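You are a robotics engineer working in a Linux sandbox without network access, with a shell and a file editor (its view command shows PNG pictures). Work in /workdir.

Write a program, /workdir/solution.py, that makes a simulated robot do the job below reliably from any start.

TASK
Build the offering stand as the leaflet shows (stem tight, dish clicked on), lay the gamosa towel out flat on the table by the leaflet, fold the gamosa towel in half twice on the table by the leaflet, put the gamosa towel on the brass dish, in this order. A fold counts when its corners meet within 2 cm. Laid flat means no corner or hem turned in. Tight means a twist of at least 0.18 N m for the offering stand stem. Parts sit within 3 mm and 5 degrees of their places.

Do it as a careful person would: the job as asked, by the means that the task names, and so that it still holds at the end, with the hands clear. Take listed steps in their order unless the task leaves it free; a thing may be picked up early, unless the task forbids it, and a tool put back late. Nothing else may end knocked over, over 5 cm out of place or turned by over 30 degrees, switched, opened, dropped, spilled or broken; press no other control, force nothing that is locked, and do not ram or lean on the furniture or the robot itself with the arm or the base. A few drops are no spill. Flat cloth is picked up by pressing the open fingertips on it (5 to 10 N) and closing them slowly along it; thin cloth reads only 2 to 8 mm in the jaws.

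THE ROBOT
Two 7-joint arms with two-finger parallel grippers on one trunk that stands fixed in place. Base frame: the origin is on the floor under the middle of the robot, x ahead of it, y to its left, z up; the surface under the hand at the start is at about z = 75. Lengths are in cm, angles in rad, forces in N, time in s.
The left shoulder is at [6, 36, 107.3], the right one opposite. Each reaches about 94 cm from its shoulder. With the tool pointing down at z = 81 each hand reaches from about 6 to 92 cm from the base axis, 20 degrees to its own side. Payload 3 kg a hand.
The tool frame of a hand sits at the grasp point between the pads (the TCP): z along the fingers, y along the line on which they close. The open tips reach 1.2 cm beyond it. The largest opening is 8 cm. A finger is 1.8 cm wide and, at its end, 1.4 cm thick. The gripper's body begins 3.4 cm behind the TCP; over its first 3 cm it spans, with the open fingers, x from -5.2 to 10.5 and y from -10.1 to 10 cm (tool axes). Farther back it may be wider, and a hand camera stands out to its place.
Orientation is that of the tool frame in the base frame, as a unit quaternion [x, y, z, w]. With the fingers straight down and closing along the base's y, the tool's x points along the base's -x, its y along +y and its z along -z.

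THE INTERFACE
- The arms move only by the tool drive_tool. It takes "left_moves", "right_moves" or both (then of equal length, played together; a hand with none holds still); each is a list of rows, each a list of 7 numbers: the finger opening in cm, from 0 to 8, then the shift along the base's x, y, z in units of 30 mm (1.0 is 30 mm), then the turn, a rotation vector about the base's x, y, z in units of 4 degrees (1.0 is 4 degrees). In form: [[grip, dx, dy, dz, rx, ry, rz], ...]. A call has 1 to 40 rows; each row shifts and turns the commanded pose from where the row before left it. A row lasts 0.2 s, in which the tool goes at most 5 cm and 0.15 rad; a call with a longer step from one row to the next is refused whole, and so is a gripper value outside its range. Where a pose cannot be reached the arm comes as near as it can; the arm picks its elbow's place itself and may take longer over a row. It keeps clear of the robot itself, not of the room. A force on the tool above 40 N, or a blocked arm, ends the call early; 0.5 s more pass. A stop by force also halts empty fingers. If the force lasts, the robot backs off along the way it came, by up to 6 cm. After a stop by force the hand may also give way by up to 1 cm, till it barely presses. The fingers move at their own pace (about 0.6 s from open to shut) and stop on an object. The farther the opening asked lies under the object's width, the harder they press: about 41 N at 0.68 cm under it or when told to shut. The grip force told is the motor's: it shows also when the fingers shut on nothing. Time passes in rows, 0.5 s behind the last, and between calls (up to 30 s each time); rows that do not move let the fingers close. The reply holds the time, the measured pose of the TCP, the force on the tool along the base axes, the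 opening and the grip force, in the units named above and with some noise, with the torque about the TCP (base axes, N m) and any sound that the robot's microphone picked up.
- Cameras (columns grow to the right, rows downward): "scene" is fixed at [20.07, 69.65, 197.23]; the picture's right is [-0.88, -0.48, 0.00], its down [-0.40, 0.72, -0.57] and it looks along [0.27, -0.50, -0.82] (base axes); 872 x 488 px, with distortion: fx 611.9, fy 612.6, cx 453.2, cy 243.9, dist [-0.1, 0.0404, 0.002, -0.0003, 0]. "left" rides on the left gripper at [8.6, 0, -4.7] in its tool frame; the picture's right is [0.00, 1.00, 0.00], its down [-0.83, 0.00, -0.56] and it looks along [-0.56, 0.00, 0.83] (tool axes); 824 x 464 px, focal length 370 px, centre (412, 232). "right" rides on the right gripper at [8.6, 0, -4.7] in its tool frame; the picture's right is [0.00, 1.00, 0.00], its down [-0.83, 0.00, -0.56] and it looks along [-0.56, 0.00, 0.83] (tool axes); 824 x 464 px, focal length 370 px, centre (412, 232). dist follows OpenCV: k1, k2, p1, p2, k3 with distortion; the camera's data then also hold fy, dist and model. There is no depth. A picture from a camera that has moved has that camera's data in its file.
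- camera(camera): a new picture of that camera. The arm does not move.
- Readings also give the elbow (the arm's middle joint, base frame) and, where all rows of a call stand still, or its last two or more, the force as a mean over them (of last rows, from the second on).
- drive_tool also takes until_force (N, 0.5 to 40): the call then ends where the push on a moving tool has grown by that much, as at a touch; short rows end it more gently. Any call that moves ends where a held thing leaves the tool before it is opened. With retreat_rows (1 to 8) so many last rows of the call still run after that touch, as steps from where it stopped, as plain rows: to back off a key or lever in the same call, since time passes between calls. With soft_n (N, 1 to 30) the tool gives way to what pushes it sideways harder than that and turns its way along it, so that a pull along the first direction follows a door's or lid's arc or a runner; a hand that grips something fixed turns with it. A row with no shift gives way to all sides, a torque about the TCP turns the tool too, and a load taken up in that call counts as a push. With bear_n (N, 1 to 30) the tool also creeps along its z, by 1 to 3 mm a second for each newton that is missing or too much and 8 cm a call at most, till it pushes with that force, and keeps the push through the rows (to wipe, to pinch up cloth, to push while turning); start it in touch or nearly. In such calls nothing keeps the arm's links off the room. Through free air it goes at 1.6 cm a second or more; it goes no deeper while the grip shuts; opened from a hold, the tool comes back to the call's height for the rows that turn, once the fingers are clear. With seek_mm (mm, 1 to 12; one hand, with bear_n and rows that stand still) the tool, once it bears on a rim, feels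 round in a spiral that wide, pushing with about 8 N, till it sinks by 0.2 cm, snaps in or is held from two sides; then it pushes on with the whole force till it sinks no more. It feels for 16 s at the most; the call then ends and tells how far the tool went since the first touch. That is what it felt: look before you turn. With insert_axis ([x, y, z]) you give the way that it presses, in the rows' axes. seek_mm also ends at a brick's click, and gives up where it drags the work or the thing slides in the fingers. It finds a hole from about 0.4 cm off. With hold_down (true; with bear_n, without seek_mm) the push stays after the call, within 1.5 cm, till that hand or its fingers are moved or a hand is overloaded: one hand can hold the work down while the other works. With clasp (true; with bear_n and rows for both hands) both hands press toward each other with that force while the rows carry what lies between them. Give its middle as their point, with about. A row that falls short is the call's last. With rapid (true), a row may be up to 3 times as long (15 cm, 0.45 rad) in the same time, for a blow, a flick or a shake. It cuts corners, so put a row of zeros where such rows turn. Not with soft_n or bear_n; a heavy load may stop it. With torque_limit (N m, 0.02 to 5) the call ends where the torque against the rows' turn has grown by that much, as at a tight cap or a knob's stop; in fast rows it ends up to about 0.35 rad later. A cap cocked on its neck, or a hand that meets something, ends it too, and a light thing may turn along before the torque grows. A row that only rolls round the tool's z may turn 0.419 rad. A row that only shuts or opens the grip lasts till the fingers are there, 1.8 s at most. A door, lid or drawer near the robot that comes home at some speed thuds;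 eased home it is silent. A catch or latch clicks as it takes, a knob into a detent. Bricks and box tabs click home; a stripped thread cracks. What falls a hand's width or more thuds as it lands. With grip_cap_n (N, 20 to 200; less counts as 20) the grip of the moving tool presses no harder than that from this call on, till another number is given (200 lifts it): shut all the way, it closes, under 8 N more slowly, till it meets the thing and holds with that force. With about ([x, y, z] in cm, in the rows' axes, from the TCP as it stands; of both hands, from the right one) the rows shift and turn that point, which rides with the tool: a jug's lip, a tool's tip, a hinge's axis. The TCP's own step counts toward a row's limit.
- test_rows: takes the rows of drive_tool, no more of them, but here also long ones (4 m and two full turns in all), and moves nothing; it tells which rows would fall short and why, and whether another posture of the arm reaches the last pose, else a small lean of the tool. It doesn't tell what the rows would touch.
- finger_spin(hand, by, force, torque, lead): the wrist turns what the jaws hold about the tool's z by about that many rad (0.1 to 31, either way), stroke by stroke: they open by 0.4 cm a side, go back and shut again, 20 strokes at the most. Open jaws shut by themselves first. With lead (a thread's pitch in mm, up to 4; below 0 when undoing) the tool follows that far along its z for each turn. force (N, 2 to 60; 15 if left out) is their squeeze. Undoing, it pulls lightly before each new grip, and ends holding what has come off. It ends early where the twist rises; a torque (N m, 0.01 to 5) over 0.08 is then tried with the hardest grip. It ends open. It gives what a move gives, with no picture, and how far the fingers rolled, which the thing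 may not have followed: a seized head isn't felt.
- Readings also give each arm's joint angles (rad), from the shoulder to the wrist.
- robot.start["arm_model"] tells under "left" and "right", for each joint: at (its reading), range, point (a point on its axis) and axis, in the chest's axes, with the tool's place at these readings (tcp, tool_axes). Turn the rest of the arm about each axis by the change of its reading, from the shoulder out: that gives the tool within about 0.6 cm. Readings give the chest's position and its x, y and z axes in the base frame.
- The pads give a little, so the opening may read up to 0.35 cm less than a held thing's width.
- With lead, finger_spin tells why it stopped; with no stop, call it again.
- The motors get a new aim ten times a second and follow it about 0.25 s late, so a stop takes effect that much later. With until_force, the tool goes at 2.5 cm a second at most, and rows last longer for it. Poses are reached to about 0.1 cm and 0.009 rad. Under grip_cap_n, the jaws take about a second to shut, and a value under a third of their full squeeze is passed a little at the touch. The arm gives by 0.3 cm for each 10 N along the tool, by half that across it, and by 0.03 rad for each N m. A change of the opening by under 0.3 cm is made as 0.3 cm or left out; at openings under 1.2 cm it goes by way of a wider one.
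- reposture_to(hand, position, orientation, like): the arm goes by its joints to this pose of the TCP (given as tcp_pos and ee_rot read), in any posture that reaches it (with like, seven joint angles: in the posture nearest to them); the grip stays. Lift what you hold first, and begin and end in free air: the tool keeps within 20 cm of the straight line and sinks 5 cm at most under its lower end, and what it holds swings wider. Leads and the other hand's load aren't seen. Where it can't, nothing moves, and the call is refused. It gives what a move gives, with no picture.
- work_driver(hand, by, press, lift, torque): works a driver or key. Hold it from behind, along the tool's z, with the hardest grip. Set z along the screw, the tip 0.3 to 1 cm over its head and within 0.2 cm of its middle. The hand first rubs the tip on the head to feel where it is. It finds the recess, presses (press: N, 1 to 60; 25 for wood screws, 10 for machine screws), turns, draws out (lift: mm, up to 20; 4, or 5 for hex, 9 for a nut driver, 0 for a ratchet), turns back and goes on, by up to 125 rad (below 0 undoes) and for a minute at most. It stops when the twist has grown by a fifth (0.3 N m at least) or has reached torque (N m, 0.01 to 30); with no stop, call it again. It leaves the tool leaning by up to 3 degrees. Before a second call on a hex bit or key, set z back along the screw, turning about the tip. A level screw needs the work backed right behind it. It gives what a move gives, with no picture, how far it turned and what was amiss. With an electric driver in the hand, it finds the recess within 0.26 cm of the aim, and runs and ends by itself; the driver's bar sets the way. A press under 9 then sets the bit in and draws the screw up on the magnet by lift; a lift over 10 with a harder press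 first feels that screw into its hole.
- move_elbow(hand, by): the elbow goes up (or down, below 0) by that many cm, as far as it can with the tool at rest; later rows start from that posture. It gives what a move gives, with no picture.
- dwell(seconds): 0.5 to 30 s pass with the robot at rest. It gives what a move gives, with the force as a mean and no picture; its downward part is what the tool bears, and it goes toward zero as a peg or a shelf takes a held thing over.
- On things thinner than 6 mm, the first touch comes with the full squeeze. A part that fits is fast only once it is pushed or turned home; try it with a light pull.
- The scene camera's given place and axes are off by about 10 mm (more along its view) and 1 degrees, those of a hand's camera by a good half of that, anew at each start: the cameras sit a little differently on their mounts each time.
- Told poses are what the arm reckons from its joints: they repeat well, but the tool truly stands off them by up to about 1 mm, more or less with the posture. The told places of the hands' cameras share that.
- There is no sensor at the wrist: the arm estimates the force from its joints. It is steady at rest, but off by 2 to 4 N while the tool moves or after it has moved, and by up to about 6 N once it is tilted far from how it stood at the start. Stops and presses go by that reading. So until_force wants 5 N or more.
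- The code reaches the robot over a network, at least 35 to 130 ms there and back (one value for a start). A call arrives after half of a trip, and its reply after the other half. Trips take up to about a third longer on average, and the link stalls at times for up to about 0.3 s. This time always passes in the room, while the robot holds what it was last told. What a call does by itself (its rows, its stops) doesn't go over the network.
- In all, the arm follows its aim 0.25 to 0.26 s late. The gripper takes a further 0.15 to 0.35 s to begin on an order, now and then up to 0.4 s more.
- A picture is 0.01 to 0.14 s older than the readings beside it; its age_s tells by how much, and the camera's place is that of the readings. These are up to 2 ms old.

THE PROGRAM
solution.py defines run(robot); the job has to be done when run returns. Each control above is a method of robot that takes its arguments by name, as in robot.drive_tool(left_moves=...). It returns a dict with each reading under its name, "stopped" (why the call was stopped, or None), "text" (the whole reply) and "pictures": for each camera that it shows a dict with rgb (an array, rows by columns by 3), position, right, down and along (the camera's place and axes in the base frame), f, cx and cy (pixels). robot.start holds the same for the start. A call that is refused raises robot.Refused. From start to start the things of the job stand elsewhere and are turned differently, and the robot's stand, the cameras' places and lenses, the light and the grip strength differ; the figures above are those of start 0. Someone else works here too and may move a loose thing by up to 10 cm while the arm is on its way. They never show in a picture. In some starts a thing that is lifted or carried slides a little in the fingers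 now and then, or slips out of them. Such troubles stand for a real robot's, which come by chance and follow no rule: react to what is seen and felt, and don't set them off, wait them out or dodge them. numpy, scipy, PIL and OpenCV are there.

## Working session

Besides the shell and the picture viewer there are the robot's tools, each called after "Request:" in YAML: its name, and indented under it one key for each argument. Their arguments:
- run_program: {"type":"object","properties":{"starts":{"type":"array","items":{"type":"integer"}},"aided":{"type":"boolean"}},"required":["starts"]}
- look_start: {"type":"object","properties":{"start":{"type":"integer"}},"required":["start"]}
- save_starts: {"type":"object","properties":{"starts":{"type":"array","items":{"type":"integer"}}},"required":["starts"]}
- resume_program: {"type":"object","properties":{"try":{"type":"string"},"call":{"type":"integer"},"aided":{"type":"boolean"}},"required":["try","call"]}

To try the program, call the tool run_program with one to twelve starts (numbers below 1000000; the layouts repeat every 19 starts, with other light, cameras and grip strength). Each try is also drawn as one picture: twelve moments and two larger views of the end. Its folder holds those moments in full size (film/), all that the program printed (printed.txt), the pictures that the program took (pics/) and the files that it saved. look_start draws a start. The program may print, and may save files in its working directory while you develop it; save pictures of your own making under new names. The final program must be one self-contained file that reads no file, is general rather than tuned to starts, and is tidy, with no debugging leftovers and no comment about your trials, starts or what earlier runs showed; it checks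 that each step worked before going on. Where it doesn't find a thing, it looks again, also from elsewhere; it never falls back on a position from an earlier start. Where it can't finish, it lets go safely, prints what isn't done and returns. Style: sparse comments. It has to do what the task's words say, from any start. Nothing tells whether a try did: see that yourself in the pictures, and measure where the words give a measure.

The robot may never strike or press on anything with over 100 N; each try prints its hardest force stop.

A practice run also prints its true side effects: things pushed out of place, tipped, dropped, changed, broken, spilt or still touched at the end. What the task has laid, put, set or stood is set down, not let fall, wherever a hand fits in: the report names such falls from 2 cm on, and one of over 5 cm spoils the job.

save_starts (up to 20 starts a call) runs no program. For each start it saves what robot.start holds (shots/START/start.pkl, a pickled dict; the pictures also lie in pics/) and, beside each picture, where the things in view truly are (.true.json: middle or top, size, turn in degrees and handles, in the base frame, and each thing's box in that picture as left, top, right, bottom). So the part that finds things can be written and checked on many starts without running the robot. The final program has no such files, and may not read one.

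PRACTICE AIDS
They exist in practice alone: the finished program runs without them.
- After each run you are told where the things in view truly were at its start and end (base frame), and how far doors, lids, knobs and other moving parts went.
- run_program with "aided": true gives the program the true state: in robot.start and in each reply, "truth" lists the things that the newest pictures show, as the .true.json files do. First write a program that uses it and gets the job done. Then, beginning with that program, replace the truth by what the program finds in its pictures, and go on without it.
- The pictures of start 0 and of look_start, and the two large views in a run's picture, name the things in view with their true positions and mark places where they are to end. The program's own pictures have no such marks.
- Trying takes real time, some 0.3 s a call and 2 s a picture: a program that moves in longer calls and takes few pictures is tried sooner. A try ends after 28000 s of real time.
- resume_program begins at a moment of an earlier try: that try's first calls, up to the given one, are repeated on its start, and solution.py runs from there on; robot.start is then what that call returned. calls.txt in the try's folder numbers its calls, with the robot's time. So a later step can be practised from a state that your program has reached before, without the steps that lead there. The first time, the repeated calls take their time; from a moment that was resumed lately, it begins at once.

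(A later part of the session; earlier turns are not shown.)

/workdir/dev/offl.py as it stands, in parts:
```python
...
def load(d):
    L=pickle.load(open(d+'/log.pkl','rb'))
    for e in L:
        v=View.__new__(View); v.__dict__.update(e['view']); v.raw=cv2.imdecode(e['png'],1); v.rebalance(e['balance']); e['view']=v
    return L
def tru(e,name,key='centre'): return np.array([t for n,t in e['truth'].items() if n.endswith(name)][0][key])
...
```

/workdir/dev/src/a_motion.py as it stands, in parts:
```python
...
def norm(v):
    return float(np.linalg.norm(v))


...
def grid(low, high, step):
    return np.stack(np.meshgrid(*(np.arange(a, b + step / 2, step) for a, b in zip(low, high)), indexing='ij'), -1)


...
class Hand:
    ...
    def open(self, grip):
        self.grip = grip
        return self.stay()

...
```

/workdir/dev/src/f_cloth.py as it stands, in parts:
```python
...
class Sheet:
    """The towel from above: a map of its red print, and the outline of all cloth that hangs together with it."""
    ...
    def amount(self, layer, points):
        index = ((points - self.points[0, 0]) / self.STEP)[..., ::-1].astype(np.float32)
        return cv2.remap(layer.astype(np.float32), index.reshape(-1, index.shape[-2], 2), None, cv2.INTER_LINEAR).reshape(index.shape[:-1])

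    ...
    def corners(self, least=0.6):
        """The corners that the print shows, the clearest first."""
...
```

View /workdir/tmp/a.png

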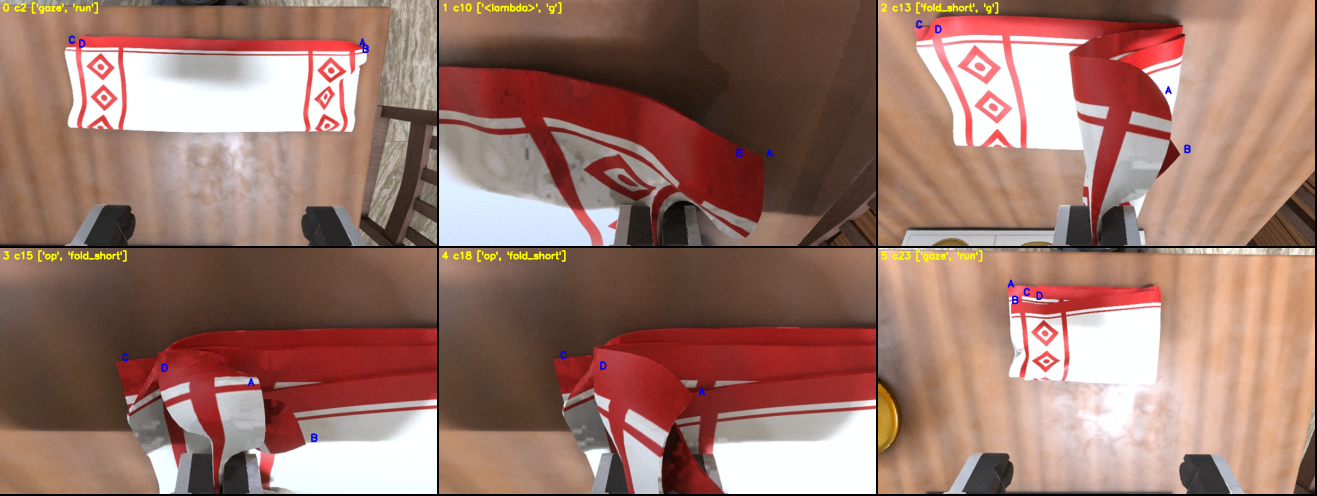

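```bash
cd /workdir/dev
cat > t_dia.py <<'E'
exec(open('offl.py').read())
for run,idx,z in (('070',[0,1,2,3,4,9],75.1),('071',[0,5],75.2),('073',[0,2,5],75.3)):
  L=load(glob.glob('../runs/%s_*'%run)[0])
  for i in idx:
    e=L[i]; k=tru(e,'towel','own_corners'); s=Sheet(e['view'],z=z)
    for n,p in zip('CBAD',k):
        if p[2]>76.6 or s.amount(s.seen,p[None,None,:2])[0,0]<1: continue
        hem=np.array([0,-1. if p[1]>17 else 1]); end=np.array([1. if p[0]<17 else -1,0])
        cs=[c for c in s.corners(.4) if norm(c.tip-p[:2])<1.2]
        if cs: hem,end=cs[0].hem,cs[0].end
        g=grid((2,2),(6.6,6.4),.05); a=s.amount(s.diamonds,p[:2]+g@np.array([hem,end])); j=np.unravel_index(a.argmax(),a.shape)
        print(run,i,n,p,'dia',g[j],'%.2f'%a.max(),'tip',(cs[0].tip-p[:2]) if cs else None)
E
python3 t_dia.py
```

```text
070 0 C [29.  -4.  75.1] dia [4.25 4.  ] 0.98 tip [-0.07 -0.25]
070 0 B [30.  36.9 75.6] dia [4.25 4.05] 0.97 tip [ 0.05 -0.02]
070 0 A [ 3.9 38.5 75.5] dia [4.5  3.75] 0.77 tip [-0.07 -0.02]
070 0 D [ 2.3 -2.9 75.1] dia [4.55 4.  ] 0.95 tip [ 0.13 -0.07]
070 1 A [ 3.9 38.5 75.5] dia [4.65 4.35] 0.79 tip [ 0.35 -0.12]
070 2 D [ 2.3 -2.9 75.1] dia [4.45 4.15] 0.95 tip [ 0.3  -0.17]
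070 3 B [ 5.7 38.5 75.1] dia [4.25 4.3 ] 0.99 tip [0.25 0.05]
070 4 C [ 5.3 -2.4 75.4] dia [4.  4.2] 0.94 tip [ 0.15 -0.45]
070 9 C [ 5.2 -3.2 75.3] dia [4.35 3.35] 0.94 tip [-0.6  -0.18]
070 9 B [ 6.2 38.3 75.1] dia [4.2  2.55] 0.93 tip None
070 9 A [ 5.3 37.8 75.1] dia [4.45 3.4 ] 0.92 tip [-0.5   0.12]
070 9 D [ 5.7 -1.8 75.3] dia [2.65 2.65] 0.94 tip None
071 0 C [29.  -4.  75.1] dia [4.25 4.  ] 0.96 tip [-0.02 -0.3 ]
071 0 B [30.  36.9 75.6] dia [4.25 4.  ] 0.96 tip [0.07 0.05]
071 0 A [ 3.9 38.5 75.5] dia [4.5  3.85] 0.78 tip [0. 0.]
071 0 D [ 2.3 -2.9 75.1] dia [4.6 4. ] 0.93 tip [ 0.18 -0.15]
071 5 C [ 3.8 -0.4 75.1] dia [4.55 3.45] 0.93 tip [-0.5  -0.05]
071 5 B [ 5.3 40.9 75.1] dia [4.3 2.6] 0.95 tip [-1.1  -0.05]
071 5 A [ 4.6 40.7 75.1] dia [4.15 3.3 ] 0.95 tip [-0.4   0.15]
071 5 D [ 4.2  0.6 75.3] dia [3.4  3.05] 0.94 tip None
073 0 C [ 5.2 -3.2 75.3] dia [4.65 3.2 ] 0.97 tip [-0.7  0.1]
073 0 B [ 6.2 38.3 75.1] dia [4.3  2.55] 0.96 tip None
073 0 A [ 5.3 37.8 75.1] dia [4.45 3.4 ] 0.95 tip [-0.47  0.3 ]
073 0 D [ 5.7 -1.8 75.3] dia [2.8  2.65] 0.96 tip None
073 2 C [ 5.2 -3.2 75.3] dia [4.  3.8] 0.91 tip [-0.15 -0.5 ]
073 2 D [ 5.6 -1.8 75.3] dia [2.9 2.9] 0.91 tip None
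073 5 C [ 5.9 -3.3 75.1] dia [2.8 5.2] 0.94 tip None
073 5 B [ 7.1 -4.7 75.8] dia [4.2 3.9] 0.94 tip [-0.03 -0.35]
073 5 A [ 5.1 -4.8 76.5] dia [4.3 6. ] 0.94 tip None
073 5 D [ 6.4 -1.5 75.2] dia [2.5 2.6] 0.28 tip None
```

```bash
cd /workdir/dev; ls -la . src; cat build.sh; wc -l src/*.py; cat src/a_motion.py
```

```text
.:
total 308
drwxr-xr-x 3 agent agent  4096 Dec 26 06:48 .
drwxr-xr-x 9 agent agent  4096 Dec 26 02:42 ..
-rw-r--r-- 1 agent agent 10213 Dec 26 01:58 base0.py
-rwxr-xr-x 1 agent agent   270 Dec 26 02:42 build.sh
-rw-r--r-- 1 agent agent   660 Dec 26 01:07 crop.py
-rw-r--r-- 1 agent agent   890 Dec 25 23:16 e1.py
-rw-r--r-- 1 agent agent   769 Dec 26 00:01 e10.py
-rw-r--r-- 1 agent agent  1375 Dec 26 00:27 e11.py
-rw-r--r-- 1 agent agent   887 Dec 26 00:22 e12.py
-rw-r--r-- 1 agent agent   744 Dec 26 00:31 e13.py
-rw-r--r-- 1 agent agent  1022 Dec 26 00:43 e14.py
-rw-r--r-- 1 agent agent  1006 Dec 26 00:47 e15.py
-rw-r--r-- 1 agent agent  1109 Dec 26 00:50 e16.py
-rw-r--r-- 1 agent agent  1291 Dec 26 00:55 e17.py
-rw-r--r-- 1 agent agent   738 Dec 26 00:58 e18.py
-rw-r--r-- 1 agent agent  1172 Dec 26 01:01 e19.py
-rw-r--r-- 1 agent agent   935 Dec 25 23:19 e2.py
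-rw-r--r-- 1 agent agent   566 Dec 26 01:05 e20.py
-rw-r--r-- 1 agent agent   727 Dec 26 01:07 e21.py
-rw-r--r-- 1 agent agent   767 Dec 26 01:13 e22.py
-rw-r--r-- 1 agent agent   378 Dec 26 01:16 e23.py
-rw-r--r-- 1 agent agent   898 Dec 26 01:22 e24.py
-rw-r--r-- 1 agent agent   869 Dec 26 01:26 e25.py
-rw-r--r-- 1 agent agent  1024 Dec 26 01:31 e26.py
-rw-r--r-- 1 agent agent  1057 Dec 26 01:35 e27.py
-rw-r--r-- 1 agent agent  1644 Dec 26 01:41 e28.py
-rw-r--r-- 1 agent agent  1914 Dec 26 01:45 e29.py
-rw-r--r-- 1 agent agent   834 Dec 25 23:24 e3.py
-rw-r--r-- 1 agent agent  1953 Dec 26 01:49 e30.py
-rw-r--r-- 1 agent agent   618 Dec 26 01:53 e31.py
-rw-r--r-- 1 agent agent   733 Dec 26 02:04 e32.py
-rw-r--r-- 1 agent agent   714 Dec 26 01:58 e33.py
-rw-r--r-- 1 agent agent   646 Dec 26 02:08 e34.py
-rw-r--r-- 1 agent agent   972 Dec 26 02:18 e35.py
-rw-r--r-- 1 agent agent   440 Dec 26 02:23 e36.py
-rw-r--r-- 1 agent agent  1204 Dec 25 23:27 e4.py
-rw-r--r-- 1 agent agent   947 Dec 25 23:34 e5.py
-rw-r--r-- 1 agent agent   896 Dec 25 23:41 e6.py
-rw-r--r-- 1 agent agent  1368 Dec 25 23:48 e7.py
-rw-r--r-- 1 agent agent   716 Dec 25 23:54 e8.py
-rw-r--r-- 1 agent agent   528 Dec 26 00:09 e9.py
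-rwxr-xr-x 1 agent agent   259 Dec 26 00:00 last.sh
-rw-r--r-- 1 agent agent  1217 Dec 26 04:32 mkres.py
-rw-r--r-- 1 agent agent   723 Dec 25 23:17 mont.py
-rw-r--r-- 1 agent agent  2027 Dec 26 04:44 offl.py
drwxr-xr-x 2 agent agent  4096 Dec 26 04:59 src
-rw-r--r-- 1 agent agent   563 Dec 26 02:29 t_ba.py
-rw-r--r-- 1 agent agent  1984 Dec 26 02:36 t_cal.py
-rw-r--r-- 1 agent agent   633 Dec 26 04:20 t_cl2.py
-rw-r--r-- 1 agent agent   814 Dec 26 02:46 t_cls.py
-rw-r--r-- 1 agent agent  1354 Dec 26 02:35 t_col.py
-rw-r--r-- 1 agent agent   340 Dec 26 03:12 t_d3.py
-rw-r--r-- 1 agent agent   840 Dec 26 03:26 t_d4.py
-rw-r--r-- 1 agent agent   608 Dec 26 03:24 t_d5.py
-rw-r--r-- 1 agent agent   760 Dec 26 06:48 t_dia.py
-rw-r--r-- 1 agent agent   680 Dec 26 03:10 t_dish.py
-rw-r--r-- 1 agent agent   745 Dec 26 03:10 t_dish2.py
-rw-r--r-- 1 agent agent  2178 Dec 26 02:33 t_fing.py
-rw-r--r-- 1 agent agent  1142 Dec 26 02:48 t_parts.py
-rw-r--r-- 1 agent agent   826 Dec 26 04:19 t_pat.py
-rw-r--r-- 1 agent agent   887 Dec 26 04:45 t_pat2.py
-rw-r--r-- 1 agent agent   990 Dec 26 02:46 t_rz.py
-rw-r--r-- 1 agent agent   699 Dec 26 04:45 t_sh.py
-rw-r--r-- 1 agent agent   346 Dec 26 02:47 t_st.py
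-rw-r--r-- 1 agent agent   518 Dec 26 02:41 t_tab.py
-rw-r--r-- 1 agent agent   666 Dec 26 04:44 t_v.py
-rw-r--r-- 1 agent agent   701 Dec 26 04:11 t_x.py
-rw-r--r-- 1 agent agent   734 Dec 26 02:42 x_collect.py
-rw-r--r-- 1 agent agent   934 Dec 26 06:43 x_e1.py
-rw-r--r-- 1 agent agent  1812 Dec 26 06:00 x_e2.py
-rw-r--r-- 1 agent agent  1854 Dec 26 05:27 x_hook.py
-rw-r--r-- 1 agent agent  2067 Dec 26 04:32 x_res.py
-rw-r--r-- 1 agent agent  1049 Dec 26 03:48 x_stand.py
-rw-r--r-- 1 agent agent   923 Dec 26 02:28 x_survey_old.py
-rw-r--r-- 1 agent agent   987 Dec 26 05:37 x_tow.py

src:
total 84
drwxr-xr-x 2 agent agent  4096 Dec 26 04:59 .
drwxr-xr-x 3 agent agent  4096 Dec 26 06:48 ..
-rw-r--r-- 1 agent agent 10282 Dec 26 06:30 a_motion.py
-rw-r--r-- 1 agent agent  7869 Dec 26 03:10 b_view.py
-rw-r--r-- 1 agent agent  1607 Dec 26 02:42 c_survey.py
-rw-r--r-- 1 agent agent  5779 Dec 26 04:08 d_parts.py
-rw-r--r-- 1 agent agent 19209 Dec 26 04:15 e_stand.py
-rw-r--r-- 1 agent agent  5539 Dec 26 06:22 f_cloth.py
-rw-r--r-- 1 agent agent 13461 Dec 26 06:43 g_towel.py
#!/bin/bash
# build.sh [dev files...] : solution.py = src/[a-p]_*.py + dev files
cd /workdir/dev; cat src/[a-p]_*.py > ../solution.py; for f in "$@"; do echo >> ../solution.py; cat $f >> ../solution.py; done; python3 -m py_compile ../solution.py && wc -l ../solution.py
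  298 src/a_motion.py
  160 src/b_view.py
   34 src/c_survey.py
  115 src/d_parts.py
  380 src/e_stand.py
   96 src/f_cloth.py
  260 src/g_towel.py
 1343 total
"""Builds the offering stand, lays the gamosa flat, folds it twice and puts it on the dish.

After a first survey everything is reckoned in the table's frame: the origin lies under the middle
of its near edge, x points to the leaflet, y to the left. Lengths are in cm.
"""
import itertools
import math
from contextlib import suppress
from math import radians as rad

import cv2
import numpy as np
from scipy.optimize import least_squares, minimize
from scipy.spatial.transform import Rotation

TABLE = 75.0
HALF_WIDTH = 42.0
LEAFLET = 37.8
TIP = 1.23
CAMERA_AT = np.array([8.6, 0.0, -4.7])
CAMERA_LEAN = rad(34.2)
PAD_CORNER = np.array([0.9, 4.92, 0.92])
FINGER_ROW = 320
UP = np.array([0.0, 0.0, 1.0])
DOWN = np.diag([-1.0, 1.0, -1.0])


class Trouble(Exception):
    """A step did not work out and may be tried again."""


class Slip(Trouble):
    """Something left the fingers."""


class Stuck(Exception):
    """The job cannot go on."""


def norm(v):
    return float(np.linalg.norm(v))


def unit(v):
    return np.asarray(v, float) / max(norm(v), 1e-9)


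def at(xy, z):
    xy = np.asarray(xy, float)[..., :2]
    return np.concatenate([xy, np.full_like(xy[..., :1], z)], -1)


def heading(angle):
    return np.stack([np.cos(angle), np.sin(angle)], -1)


def around(count):
    return heading(np.arange(count) * math.tau / count)


def angle_of(v):
    return math.atan2(v[1], v[0])


def left_of(v):
    return np.array([-v[1], v[0]])


def wrap(angle, near=0.0):
    return near + (angle - near + math.pi) % math.tau - math.pi


def turned(vector):
    return Rotation.from_rotvec(vector).as_matrix()


def grid(low, high, step):
    return np.stack(np.meshgrid(*(np.arange(a, b + step / 2, step) for a, b in zip(low, high)), indexing='ij'), -1)


def ramp(value, low, high):
    return np.clip((value - low) / (high - low), 0, 1)


class Pose:
    """A TCP place, a yaw (from the camera toward the fingers) and a lean (the level vector, in rad, that the fingers point to)."""

    def __init__(self, pos, yaw, lean=(0.0, 0.0)):
        self.pos, self.yaw, self.lean = np.array(pos, float), float(yaw), np.array(lean, float)

    @classmethod
    def of(cls, pos, rot, near):
        lean = unit(rot[:2, 2]) * math.acos(np.clip(-rot[2, 2], -1, 1))
        rest = cls(pos, 0, lean).rot.T @ rot
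        return cls(pos, wrap(-math.atan2(rest[1, 0], rest[0, 0]), near), lean)

    @property
    def rot(self):
        return turned([self.lean[1], -self.lean[0], 0]) @ turned(UP * self.yaw) @ DOWN

    def to(self, pos):
        return Pose(pos, self.yaw, self.lean)

    def moved(self, shift):
        return self.to(self.pos + shift)

    def level(self, z):
        return self.to(at(self.pos, z))

    def toward(self, other, part):
        return Pose(*(a + (b - a) * part for a, b in
                      ((self.pos, other.pos), (self.yaw, other.yaw), (self.lean, other.lean))))


def viewpoint(eye, yaw, tilt):
    """The pose that puts the hand camera at eye, looking tilt away from straight down toward yaw."""
    pose = Pose(eye, yaw, heading(yaw) * (tilt - CAMERA_LEAN))
    return pose.moved(-pose.rot @ CAMERA_AT)


class Hand:
    def __init__(self, rig, name):
        self.rig, self.name = rig, name
        self.side = 1 if name == 'left' else -1
        self.grip, self.yaw = 8.0, 0.0
        self.mount, self.balance = np.zeros(6), np.ones(3)

    def reading(self, key):
        return self.rig.state[f'{self.name}_{key}']

    @property
    def pos(self):
        return self.rig.local(self.reading('tcp_pos'))

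    @property
    def rot(self):
        return self.rig.axes.T @ Rotation.from_quat(self.reading('ee_rot')).as_matrix()

    @property
    def pose(self):
        return Pose.of(self.pos, self.rot, self.yaw)

    @property
    def gap(self):
        return self.reading('finger_gap')

    @property
    def force(self):
        return self.rig.axes.T @ self.rig.state.get(f'{self.name}_mean force', self.reading('force'))

    @property
    def shoulder(self):
        return self.rig.local([6.0, 36.0 * self.side, 107.3])

    def bearing(self, pos):
        return angle_of(pos[:2] - self.shoulder[:2])

    def easy_yaw(self, pos):
        """The yaw at which the wrist is in the middle of its range."""
        return self.bearing(pos) - self.side * rad(45)

    def stretch(self, pose):
        """How far the wrist is from the shoulder; the arm spans about 72."""
        axis = pose.rot[:, 2]
        offset = pose.pos - 20.7 * axis - self.shoulder
        return math.hypot(offset @ axis, norm(np.cross(offset, axis)) - 8.8)

    def reaching(self, pose, limit=68.0):
        """The pose, leant away from the shoulder as far as the reach needs."""
        out = heading(self.bearing(pose.pos))
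        for extra in np.radians(np.arange(0, 70, 2)):
            leant = Pose(pose.pos, pose.yaw, pose.lean + out * extra)
            if self.stretch(leant) < limit:
                break
        return leant

    def move(self, *way, **options):
        return self.rig.move({self: way}, **options)

    def can(self, *way):
        return self.rig.can({self: way})

    def way_to(self, pose, height):
        now = self.pose
        return now.level(max(now.pos[2], height)), pose.level(max(pose.pos[2], height)), pose

    def rise(self, z):
        """Goes up to z, giving up some of its lean and yaw where the arm needs that."""
        now = self.pose
        if now.pos[2] > z - 0.5:
            return
        for ease, shift in itertools.product((0, 0.25, 0.6, 1), (0, 6, -6)):
            goal = now.toward(Pose(now.pos, self.easy_yaw(now.pos)), ease).to(at(now.pos[:2] + shift * heading(self.bearing(now.pos)), z))
            if self.can(goal):
                return self.move(goal, step=3)
        self.rig.call('move_elbow', hand=self.name, by=10)
        self.move(now.level(z))

    def straighten(self, place, z=104):
        """Lifts the hand and brings the arm to its usual posture over a place."""
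        self.rise(z - 2)
        pose = Pose(at(place, z), self.easy_yaw(place))
        pose = self.reaching(pose.moved(at(heading(self.bearing(place)), 0) * max(40 - self.stretch(pose), 0)))
        self.rig.call('reposture_to', hand=self.name, position=(self.rig.origin + self.rig.axes @ pose.pos).tolist(),
                      orientation=Rotation.from_matrix(self.rig.axes @ pose.rot).as_quat().tolist(),
                      like=[0.1, 0.0, 0.1, 2.0, 0.0, 1.1, -0.8])
        self.yaw = pose.yaw

    def park(self):
        self.straighten(self.rig.local([42, 42 * self.side, 0]), 114)

    def settle(self, pose):
        for _ in range(3):
            self.move(pose, step=2)
            if norm(self.pos - pose.pos) < 0.06:
                break

    def touch(self, shift, force=5, step=0.4):
        """Moves until something is felt; tells whether it was."""
        return bool(self.move(self.pose.moved(shift), step=step, until_force=force)['stopped'])

    def stay(self, rows=1, **options):
        return self.rig.drive({self: [[self.grip] + [0.0] * 6] * rows}, **options)

    def open(self, grip):
        self.grip = grip
        return self.stay()

    def look(self):
        picture = self.rig.call('camera', camera=self.name)['pictures'][self.name]
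        return View(picture, self)


class Rig:
    def __init__(self, robot):
        self.robot, self.state = robot, robot.start
        self.origin, self.axes = np.zeros(3), np.eye(3)
        self.left, self.right = self.hands = Hand(self, 'left'), Hand(self, 'right')

    def local(self, point):
        return (np.asarray(point, float) - self.origin) @ self.axes

    def adopt_frame(self, origin, yaw):
        self.origin, self.axes = at(origin, 0), turned(UP * yaw)
        for hand in self.hands:
            hand.yaw -= yaw

    def call(self, control, **arguments):
        try:
            reply = getattr(self.robot, control)(**arguments)
        except self.robot.Refused as refusal:
            raise Trouble(f'{control} was refused: {refusal}')
        if 'left_tcp_pos' in reply:
            self.state = reply
        return reply

    def row(self, grip, a, b):
        spin = Rotation.from_matrix(b.rot @ a.rot.T).as_rotvec(degrees=True)
        return [float(v) for v in (grip, *self.axes @ (b.pos - a.pos) / 3, *self.axes @ spin / 4)]

    def paths(self, ways, step, turn):
        paths = {hand: [hand.pose] for hand in ways}
        for goals in zip(*ways.values()):
            legs = [(path, path[-1], goal) for path, goal in zip(paths.values(), goals)]
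            count = max(math.ceil(max(norm(b.pos - a.pos) / step, (abs(b.yaw - a.yaw) + norm(b.lean - a.lean)) / turn) - 0.01)
                        for _, a, b in legs)
            for path, a, b in legs:
                path += [a.toward(b, (i + 1) / count) for i in range(count)]
        return {hand: path if len(path) > 1 else path * 2 for hand, path in paths.items()}

    def rows(self, paths):
        return {hand: [self.row(hand.grip, a, b) for a, b in zip(path, path[1:])] for hand, path in paths.items()}

    def can(self, ways):
        rows = self.rows(self.paths(ways, 25, 0.7))
        return 'fall short' not in self.call('test_rows', **{f'{hand.name}_moves': rows[hand] for hand in rows})['text']

    def drive(self, rows, **options):
        reply = self.call('drive_tool', **{f'{hand.name}_moves': rows[hand] for hand in rows}, **options)
        stop = reply['stopped'] or ''
        if 'left the tool' in stop:
            raise Slip('it slipped out of the fingers')
        if 'passed its limit' in stop or 'blocked' in stop:
            raise Trouble('the arm met something')
        if 'out of reach' in reply['text']:
            raise Trouble('a pose was out of reach')
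        return reply

    def move(self, ways, step=4.0, turn=0.14, **options):
        paths = self.paths(ways, step, turn)
        for first in range(0, len(next(iter(paths.values()))) - 1, 40):
            part = {hand: path[first:first + 41] for hand, path in paths.items()}
            for hand, path in part.items():
                hand.yaw = (min(pose.yaw for pose in path) + max(pose.yaw for pose in path)) / 2
            reply = self.drive(self.rows(part), **options)
            if reply['stopped']:
                break
        return reply
```

```bash
cd /workdir/dev; cat src/f_cloth.py; cat src/g_towel.py
```

```text
def red(colours):
    """How red each place of a map is against the reddest near it; wood, white and glare give none."""
    excess = np.maximum(colours[..., 0] - colours[..., 1] - 2 * np.maximum(colours[..., 1] - colours[..., 2], 0), 0)
    return ramp(excess / np.maximum(cv2.dilate(excess, disc(1)), 0.3 * colours[..., 0] + 10), 0.25, 0.65)


def white(colours):
    green, blue, _ = chroma(colours)
    return ramp(green, -0.06, -0.02) * ramp(blue, -0.2, -0.12)


def disc(width):
    return cv2.getStructuringElement(cv2.MORPH_ELLIPSE, (2 * round(width / 2 / Sheet.STEP) + 1,) * 2)


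class Corner:
    """A corner of the towel: its tip, and the directions of the red long hem and of the white end from there."""
    PRINT = [(grid(low, high, 0.2).reshape(-1, 2), is_red) for low, high, is_red in (
        ((0.3, 0.3), (1.7, 1.1), True), ((2.0, 0.3), (4.0, 1.1), True), ((1.6, 1.8), (1.6, 3.6), True),
        ((-0.9, 0.2), (-0.3, 1.4), False), ((0.2, -0.9), (3.6, -0.3), False), ((0.3, 1.9), (0.9, 3.5), False),
        ((2.3, 1.9), (3.1, 2.9), False))]

    def __init__(self, tip, hem, end, score):
        self.tip, self.hem, self.end, self.score = tip, hem, end, score
        self.inward = unit(hem + end)
        self.side = 1 if end @ left_of(hem) > 0 else -1


class Sheet:
    """The towel from above: a map of its red print, and the outline of all cloth that hangs together with it."""
    STEP = 0.125

    def __init__(self, view, low=(-2, -14), high=(LEAFLET - 0.5, HALF_WIDTH + 2), z=TABLE + 0.1):
        self.points = grid(low, high, self.STEP)
        colours, self.seen = view.sample(at(self.points, z))
        self.red = (red(colours) * self.seen).astype(np.float32)
        cloth = (cv2.GaussianBlur((white(colours) * self.seen).astype(np.float32), (0, 0), 1) > 0.5) | (self.red > 0.5)
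        cloth = cv2.morphologyEx(cv2.morphologyEx(cloth.astype(np.uint8), cv2.MORPH_CLOSE, disc(0.8)), cv2.MORPH_OPEN, disc(0.5))
        _, labels = cv2.connectedComponents(cloth)
        amounts = np.bincount(labels.ravel(), (self.red * cloth).ravel()) * self.STEP ** 2
        self.mask = (labels == amounts.argmax()) & (amounts.max() > 2)
        self.cloth = self.points[self.mask]
        dot, gap, frame = (self.filtered([(np.vstack([radius * around(24) for radius in radii]), True)])
                           for radii in ((0.1, 0.25), (0.7,), (1.15, 1.25)))
        self.diamonds = np.minimum(dot, frame) - gap

    def filtered(self, pattern):
        half = round(4.5 / self.STEP)
        kernel = np.zeros((2 * half + 1,) * 2, np.float32)
        for spots, is_red in pattern:
            np.add.at(kernel, tuple(np.round(spots / self.STEP).astype(int).T + half), (1 if is_red else -1) / len(spots))
        return cv2.filter2D(self.red, -1, kernel, borderType=cv2.BORDER_CONSTANT)

    def amount(self, layer, points):
        index = ((points - self.points[0, 0]) / self.STEP)[..., ::-1].astype(np.float32)
        return cv2.remap(layer.astype(np.float32), index.reshape(-1, index.shape[-2], 2), None, cv2.INTER_LINEAR).reshape(index.shape[:-1])

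    def refine_corner(self, tip, angle, turn):
        best = None
        for reach, twist in ((0.3, 8), (0.1, 3)):
            options = grid((-2,) * 4, (2,) * 4, 1).reshape(-1, 4) * [reach / 2, reach / 2, rad(twist) / 2, rad(twist)]
            options += [*tip, angle, angle + turn * math.pi / 2] if best is None else best
            axes = heading(options[:, 2:])
            scores = np.prod([abs(self.amount(self.red, options[:, None, :2] + spots @ axes).mean(1) - (not is_red))
                              for spots, is_red in Corner.PRINT], 0) - 0.1 * abs((axes[:, 0] * axes[:, 1]).sum(1))
            best = options[scores.argmax()]
        axes = heading(best[2:])
        diamond = self.amount(self.diamonds, best[:2] + grid((3.6, 3.3), (5.2, 5.1), 0.1).reshape(-1, 2) @ axes).max()
        return Corner(best[:2], *axes, float(scores.max() * (0.5 + 0.5 * ramp(diamond, 0.2, 0.5))))

    def corners(self, least=0.6):
        """The corners that the print shows, the clearest first."""
        shapes = list(itertools.product(np.radians(np.arange(0, 360, 10)), (1, -1)))
        scores = np.array([self.filtered([(spots @ [heading(angle), turn * left_of(heading(angle))], is_red) for spots, is_red in Corner.PRINT])
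                           for angle, turn in shapes])
        best, which = scores.max(0), scores.argmax(0)
        peaks = np.argwhere((best == cv2.dilate(best, disc(1))) & (best > 1.7) & (cv2.erode(self.seen.astype(np.uint8), disc(3), borderValue=0) > 0))
        found = [self.refine_corner(self.points[i, j], *shapes[which[i, j]]) for i, j in peaks]
        found = sorted((corner for corner in found if corner.score > least), key=lambda corner: -corner.score)
        return [corner for i, corner in enumerate(found) if all(norm(corner.tip - other.tip) > 2 for other in found[:i])]

    def edge(self, point, direction):
        """Where the cloth ends on the line from a point in a direction."""
        offsets = self.cloth - point
        offsets = offsets[abs(offsets @ left_of(direction)) < 1]
        if not len(offsets):
            raise Trouble('the edge of the towel was not found')
        return point + direction * np.percentile(offsets @ direction, 99.5)

    def tip(self, direction):
        """The outermost point of the cloth in a direction."""
        if not len(self.cloth):
            raise Trouble('the towel was not found')
        return self.cloth[np.argsort(self.cloth @ direction)[-3:]].mean(0)


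def gaze(hand, place, height, yaw=0.0):
    """A picture of a place on the table from above, or from as far out as the arm reaches."""
    for back in range(0, 40, 3):
        pose = viewpoint(at(place - back * heading(yaw), TABLE + height), yaw, rad(10) + math.atan2(back, height))
        if hand.stretch(pose) < 68:
            break
    hand.grip = 8
    hand.move(*hand.way_to(pose, 0))
    return hand.look()


class Towel:
    """Lays the towel flat with a long hem toward the robot, folds it twice and puts it on the dish."""
    LENGTH, WIDTH = 41.5, 26.3

    def __init__(self, rig, dish):
        self.rig, self.dish = rig, dish
        self.left, self.right = rig.hands
        self.near = max(3.5, self.left.shoulder[0] + 29)

    def go(self, hand, *way, **options):
        return hand.move(*(hand.reaching(pose) for pose in way), **options)

    def carry(self, middles, span, yaw, along=(0.0, 1.0), **options):
        """Moves both hands, a span apart, with their middle along a way."""
        offset = at(along, 0) * span / 2
        ways = {hand: [hand.reaching(Pose(middle + hand.side * offset, angle_of(along) - math.pi / 2 - hand.side * yaw), 70)
                       for middle in middles] for hand in self.rig.hands}
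        return self.rig.move(ways, **options)

    def holding(self, *hands):
        if min(hand.gap for hand in hands) < 0.08:
            raise Trouble('the cloth is not in the fingers')

    def pinch(self, hand, pose):
        """Presses the open fingertips on the cloth under a pose and closes them along it; tells whether that held."""
        hand.grip = 4.4
        self.go(hand, pose, step=2.5)
        hand.touch(-6 * UP, force=6, step=0.5)
        self.rig.drive({hand: [[grip] + [0.0] * 6 for grip in (4.4, 4.4, 4.4, 4.4, 3.3, 2.3, 1.3, 0.0, 0.0)]}, bear_n=7)
        hand.grip = 0
        hand.move(hand.pose.moved(2.5 * UP), step=1)
        return hand.gap > 0.08

    def pinch_corner(self, hand, corner):
        def over(inset, height):
            spot = corner.tip + inset * corner.inward
            easy = hand.easy_yaw(spot)
            return Pose(at(spot, TABLE + height), easy + np.clip(wrap(angle_of(corner.inward) - easy), -rad(158), rad(158)))

        for inset in (3.3, 3.5, 3.8, 4.2):
            hand.grip = 8
            self.go(hand, *hand.way_to(over(inset, 16), 0))
            corner = next((other for other in Sheet(hand.look(), corner.tip - 12, corner.tip + 12).corners(0.25)
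                           if other.side == corner.side and norm(other.tip - corner.tip) < 3), None)
            if corner is None:
                break
            if self.pinch(hand, over(inset, 6)):
                return
        raise Trouble('the corner was not caught')

    def trail(self, yaw):
        """Lets the towel hang from the left hand and draws it out along the table."""
        left, x = self.left, 15
        self.go(left, left.pose.level(max(left.pos[2], 104)), Pose((x, 6, 124), yaw), Pose((x, -3, 124), yaw), step=3)
        self.rig.call('dwell', seconds=1)
        self.go(left, *(Pose((x, y, z), yaw) for y, z in ((2, 117), (21, 103), (39, 95))), step=2)
        self.holding(left)

    def turn_out(self, sheet):
        """Lifts the trailing end and lays it away from the robot, which brings the side of the long hem on top."""
        left, right = self.left.pos, self.right
        away = np.linalg.norm(sheet.cloth - left[:2], axis=1)
        end = sheet.cloth[abs(away - away.max() + 3.5) < 0.5].mean(0)
        if not self.pinch(right, Pose(at(end, TABLE + 6), angle_of(left[:2] - end))):
            return
        start = Pose(left + unit(np.array([9, end[1], 101]) - left) * (norm(right.pos - left) - 2), rad(90))
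        self.go(right, start, step=2.5)
        if right.touch(unit(start.pos - left) * (43 - norm(start.pos - left)), force=6, step=0.4):
            right.move(right.pose.moved(unit(left - right.pos)))
        span = norm(right.pos - left)
        self.holding(*self.rig.hands)
        self.go(right, *(Pose((x, left[1] - math.sqrt(span ** 2 - (x - left[0]) ** 2 - (z - left[2]) ** 2), z), rad(90))
                         for x, z in ((7, 98), (14, 91), (21, 84), (26, 79.5))), step=1.5)
        right.open(7)
        right.move(right.pose.level(96))

    def second_corner(self):
        """Finds the corner at the other end of the long hem that the left hand holds."""
        for turns_left in (3, 2, 1, 0):
            sheet = Sheet(gaze(self.right, np.array([16, 13]), 34, rad(70)))
            for corner in sheet.corners():
                toward = self.left.pos - at(corner.tip, TABLE)
                if corner.side < 0 and 26 < norm(toward) < 41 and corner.hem @ unit(toward[:2]) > 0.5:
                    return corner
            if turns_left:
                self.turn_out(sheet)
        raise Trouble('no second corner showed')

    def tauten(self, most):
        """Draws the hands apart in small steps till the cloth between them is just taut."""
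        left, right = self.left, self.right
        apart, pulls = unit(left.pos - right.pos), []
        while norm(left.pos - right.pos) < most and not (pulls and pulls[-1] > pulls[0] + 4.5):
            step = {hand: self.rig.row(0, hand.pose, hand.pose.moved(hand.side * 0.25 * apart)) for hand in self.rig.hands}
            self.rig.drive({hand: [row] for hand, row in step.items()})
            pulls.append((right.force - left.force) @ apart / 2)
            self.holding(left, right)
        return norm(left.pos - right.pos)

    def let_go(self, grip=7.0):
        """Opens both hands at once, in the air, so that the pleats spring flat."""
        for hand in self.rig.hands:
            hand.grip = grip
        self.rig.drive({hand: [[grip] + [0.0] * 6] * 2 for hand in self.rig.hands})

    def withdraw(self):
        self.rig.move({hand: [hand.pose.level(86), hand.pose.moved([2, 3, 0]).level(104)] for hand in self.rig.hands})
        self.right.park()

    def smooth(self):
        """Strokes the two corners that were just let go outward with the shut fingertips."""
        hands = self.rig.hands
        outward = {hand: unit([-1, hand.side, 0]) for hand in hands}
        self.rig.move({hand: [hand.pose.moved(outward[hand] + 2 * UP)] for hand in hands})
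        for hand in hands:
            hand.open(0)
            hand.move(hand.pose.level(TABLE + 3))
            hand.touch(-3 * UP, force=5, step=0.4)
        self.rig.move({hand: [hand.pose.moved(1.8 * outward[hand])] for hand in hands}, step=0.3, bear_n=4)

    def lay(self):
        near = self.near
        y = next((y for y in np.arange(18, 12, -0.5)
                  if self.left.stretch(self.left.reaching(Pose((near + 27.5, y + 19, 101), 0), 70)) < 70.5), 12)
        span = min(norm(self.left.pos - self.right.pos) - 2, 33)
        self.carry([np.array([near + 12, y + 2, 106])], span, rad(45), step=2.5)
        span = self.tauten(39)
        self.carry([np.array([near + x, y, z]) for x, z in ((26, 104), (27.5, 101))], span, rad(45), step=2)
        self.rig.call('dwell', seconds=1)
        self.carry([np.array([near + x, y, z]) for x, z in ((20, 92), (8.5, 81), (4.5, 79))], span, rad(45), step=1.5)
        self.let_go()
        self.smooth()
        self.withdraw()

    def survey(self, height=46):
        return Sheet(gaze(self.left, np.array([self.near + 13, 17]), height))

    def spread(self):
        corners = self.survey().corners()
        first = next(corner for corner in corners if corner.side > 0)
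        self.pinch_corner(self.left, first)
        self.trail(0)
        self.pinch_corner(self.right, self.second_corner())
        self.lay()

    def scoop(self, hand, edge, inward, yaw, opening, thickness, press=6, steps=4, vary=0.0):
        """Takes all layers at an edge: the inner finger pins them while the outer one comes in from the bare table."""
        def pose(gap):
            roll = thickness * ((1 - vary) / (opening + 1.4) + vary / (max(gap, 1.3) + 1.4))
            return Pose(at(edge + inward * (opening - gap / 2 - 0.4), TABLE + 3), yaw, inward * roll)

        hand.grip = opening
        hand.move(*hand.way_to(pose(opening), 0), step=3)
        hand.settle(pose(opening))
        hand.touch(-3 * UP, force=5, step=0.5)
        gaps = [*np.linspace(opening, 1.3, steps), 0.0]
        for before, gap in zip(gaps, gaps[1:]):
            hand.grip, start = float(gap), pose(before)
            half, rest = self.rig.row(gap, start, start.toward(pose(gap), 0.5)), self.rig.row(gap, start, start)
            with suppress(Slip):
                self.rig.drive({hand: [half, half] + [rest] * (1 if gap else 3)}, bear_n=press)

    def near_corner(self, view, hand, place):
        for corner in Sheet(view, place - 9, place + 9).corners(0.35):
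            if corner.side == hand.side and corner.end[0] > 0.7:
                return corner
        raise Trouble('a corner is not where it should be')

    def fold_long(self, corners):
        """Lifts the near hem, lays the far half down in its place and brings the held hem back onto it."""
        near, hands = self.near, self.rig.hands
        for hand, corner in zip(hands, corners):
            yaw = angle_of(corner.inward) + hand.side * rad(90)
            hand.grip = 8
            hand.move(*hand.way_to(Pose(at(corner.tip + 2 * corner.inward + 2 * heading(yaw), TABLE + 14), yaw), 0))
            corner = self.near_corner(hand.look(), hand, corner.tip)
            self.scoop(hand, corner.tip, corner.inward, yaw, 5.0, 0.06)
            self.holding(hand)
        self.rig.move({hand: [hand.pose.moved(2 * UP)] for hand in hands}, step=1)
        span = self.tauten(38)
        y = next((y for y in np.arange(18, 13, -0.5) if self.left.stretch(Pose((near + 7, y + 19.5, 76), 0)) < 70), 13)
        middle = (self.left.pos + self.right.pos) / 2
        self.carry([middle + (3, 0, 10), middle + (3, 0, 19), np.array([near + 2, y, 103])], span - 0.5, -rad(90), step=1.5)
        span = self.tauten(38)
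        for _ in range(2):
            self.carry([np.array([near + x, y, z]) for x, z in ((-4, 102), (-3, 99.5), (5.5, 97.5), (10, 94.5))], span, -rad(90), step=1)
            self.carry([np.array([near + x, y, z]) for x, z in ((18.5, 86), (15.5, 87), (11.5, 86.5), (7.5, 83.5))], span - 0.5, -rad(45), step=1.5)
            try:
                tips = [self.near_corner(hand.look(), hand, np.array([near, y + hand.side * 20.7])).tip for hand in hands]
                break
            except Trouble:
                self.carry([np.array([near + 8, y, 95]), np.array([near + 4, y, 103])], span, -rad(90), step=1.5)
        else:
            raise Trouble('the lower hem did not lie flat')
        along = unit(tips[0] - tips[1])
        middle = (tips[0] + tips[1]) / 2 - 3.2 * left_of(along)
        self.carry([at(middle, 79.5)], span - 1, -rad(45), along, step=1)
        self.carry([at(middle, 77.4)], norm(tips[0] - tips[1]) - 5.4, -rad(45), along, step=0.6)
        outward = {hand: at(unit(left_of(along) + hand.side * along), 0) for hand in hands}
        self.let_go(2.0)
        for hand in hands:
            hand.grip = 7
        self.rig.move({hand: [hand.pose.moved(3 * outward[hand])] for hand in hands}, step=0.6)
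        self.withdraw()

    def fold_short(self, sheet):
        """Turns the left end over onto the right one, and rolls the held hem out with the rear finger."""
        tips = [sheet.tip((-1, side)) for side in (1, -1)]
        hand, along = self.left, unit(tips[0] - tips[1])
        inward = -left_of(along)
        yaw = angle_of(inward)
        self.scoop(hand, sheet.edge(tips[0] + 5.5 * inward, along), -along, yaw, 4.0, 0.22, 8, 4, 0.7)
        start, goal = hand.pos[:2], sheet.edge(tips[1] + 5.5 * inward, -along) + 3.8 * along

        def arc(parts):
            return [Pose(at(start + (goal - start) * (1 - math.cos(part * math.pi)) / 2, 77.2 + 13 * math.sin(part * math.pi)), yaw) for part in parts]

        hand.move(*arc(np.linspace(0.1, 0.6, 6)), step=1.5)
        self.holding(hand)
        goal = goal + Sheet(hand.look(), tips[1] - 4, tips[1] + 4, TABLE + 0.2).tip((-1, -1)) - tips[1]
        hand.move(*arc(np.linspace(0.7, 1, 4)), step=1)
        self.holding(hand)
        hand.open(2)
        hand.grip = 5.5
        hand.move(hand.pose.moved(at(-8 * along, 0)), step=0.6)
        hand.move(hand.pose.level(84))

    def offer(self, sheet):
        """Takes the packet by its open end and trails it down onto the dish."""
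        hand = self.right
        self.left.park()
        place = sheet.cloth.mean(0)
        sheet = Sheet(gaze(hand, place, 28), place - 16, place + 16, TABLE + 0.4)
        tip = sheet.tip((-1, -1))
        along = unit(sheet.tip((-1, 1)) - tip)
        inward = -left_of(along)
        self.scoop(hand, sheet.edge(tip + 5 * inward, -along), along, angle_of(inward), 5.5, 0.34, 8, 5, 0.7)
        start = hand.pose
        self.go(hand, *(start.to(at(start.pos[:2] + along * ahead, z)) for ahead, z in ((3, 90), (6, 98), (6, 116))), step=2)
        over = self.dish - [1.6, 0]
        self.go(hand, Pose(at(over + [0, 11], 115), 0), step=2)
        self.rig.call('dwell', seconds=1)
        self.go(hand, *(Pose(at(over + [0, y], z), 0) for y, z in ((10, 112), (7, 109), (0, 102), (-5.5, 96), (-7, 95))), step=1.2)
        self.holding(hand)
        hand.open(7)
        hand.move(hand.pose.level(104))
        return Sheet(gaze(hand, self.dish, 45), self.dish - 17, self.dish + 17, 91.9)
```

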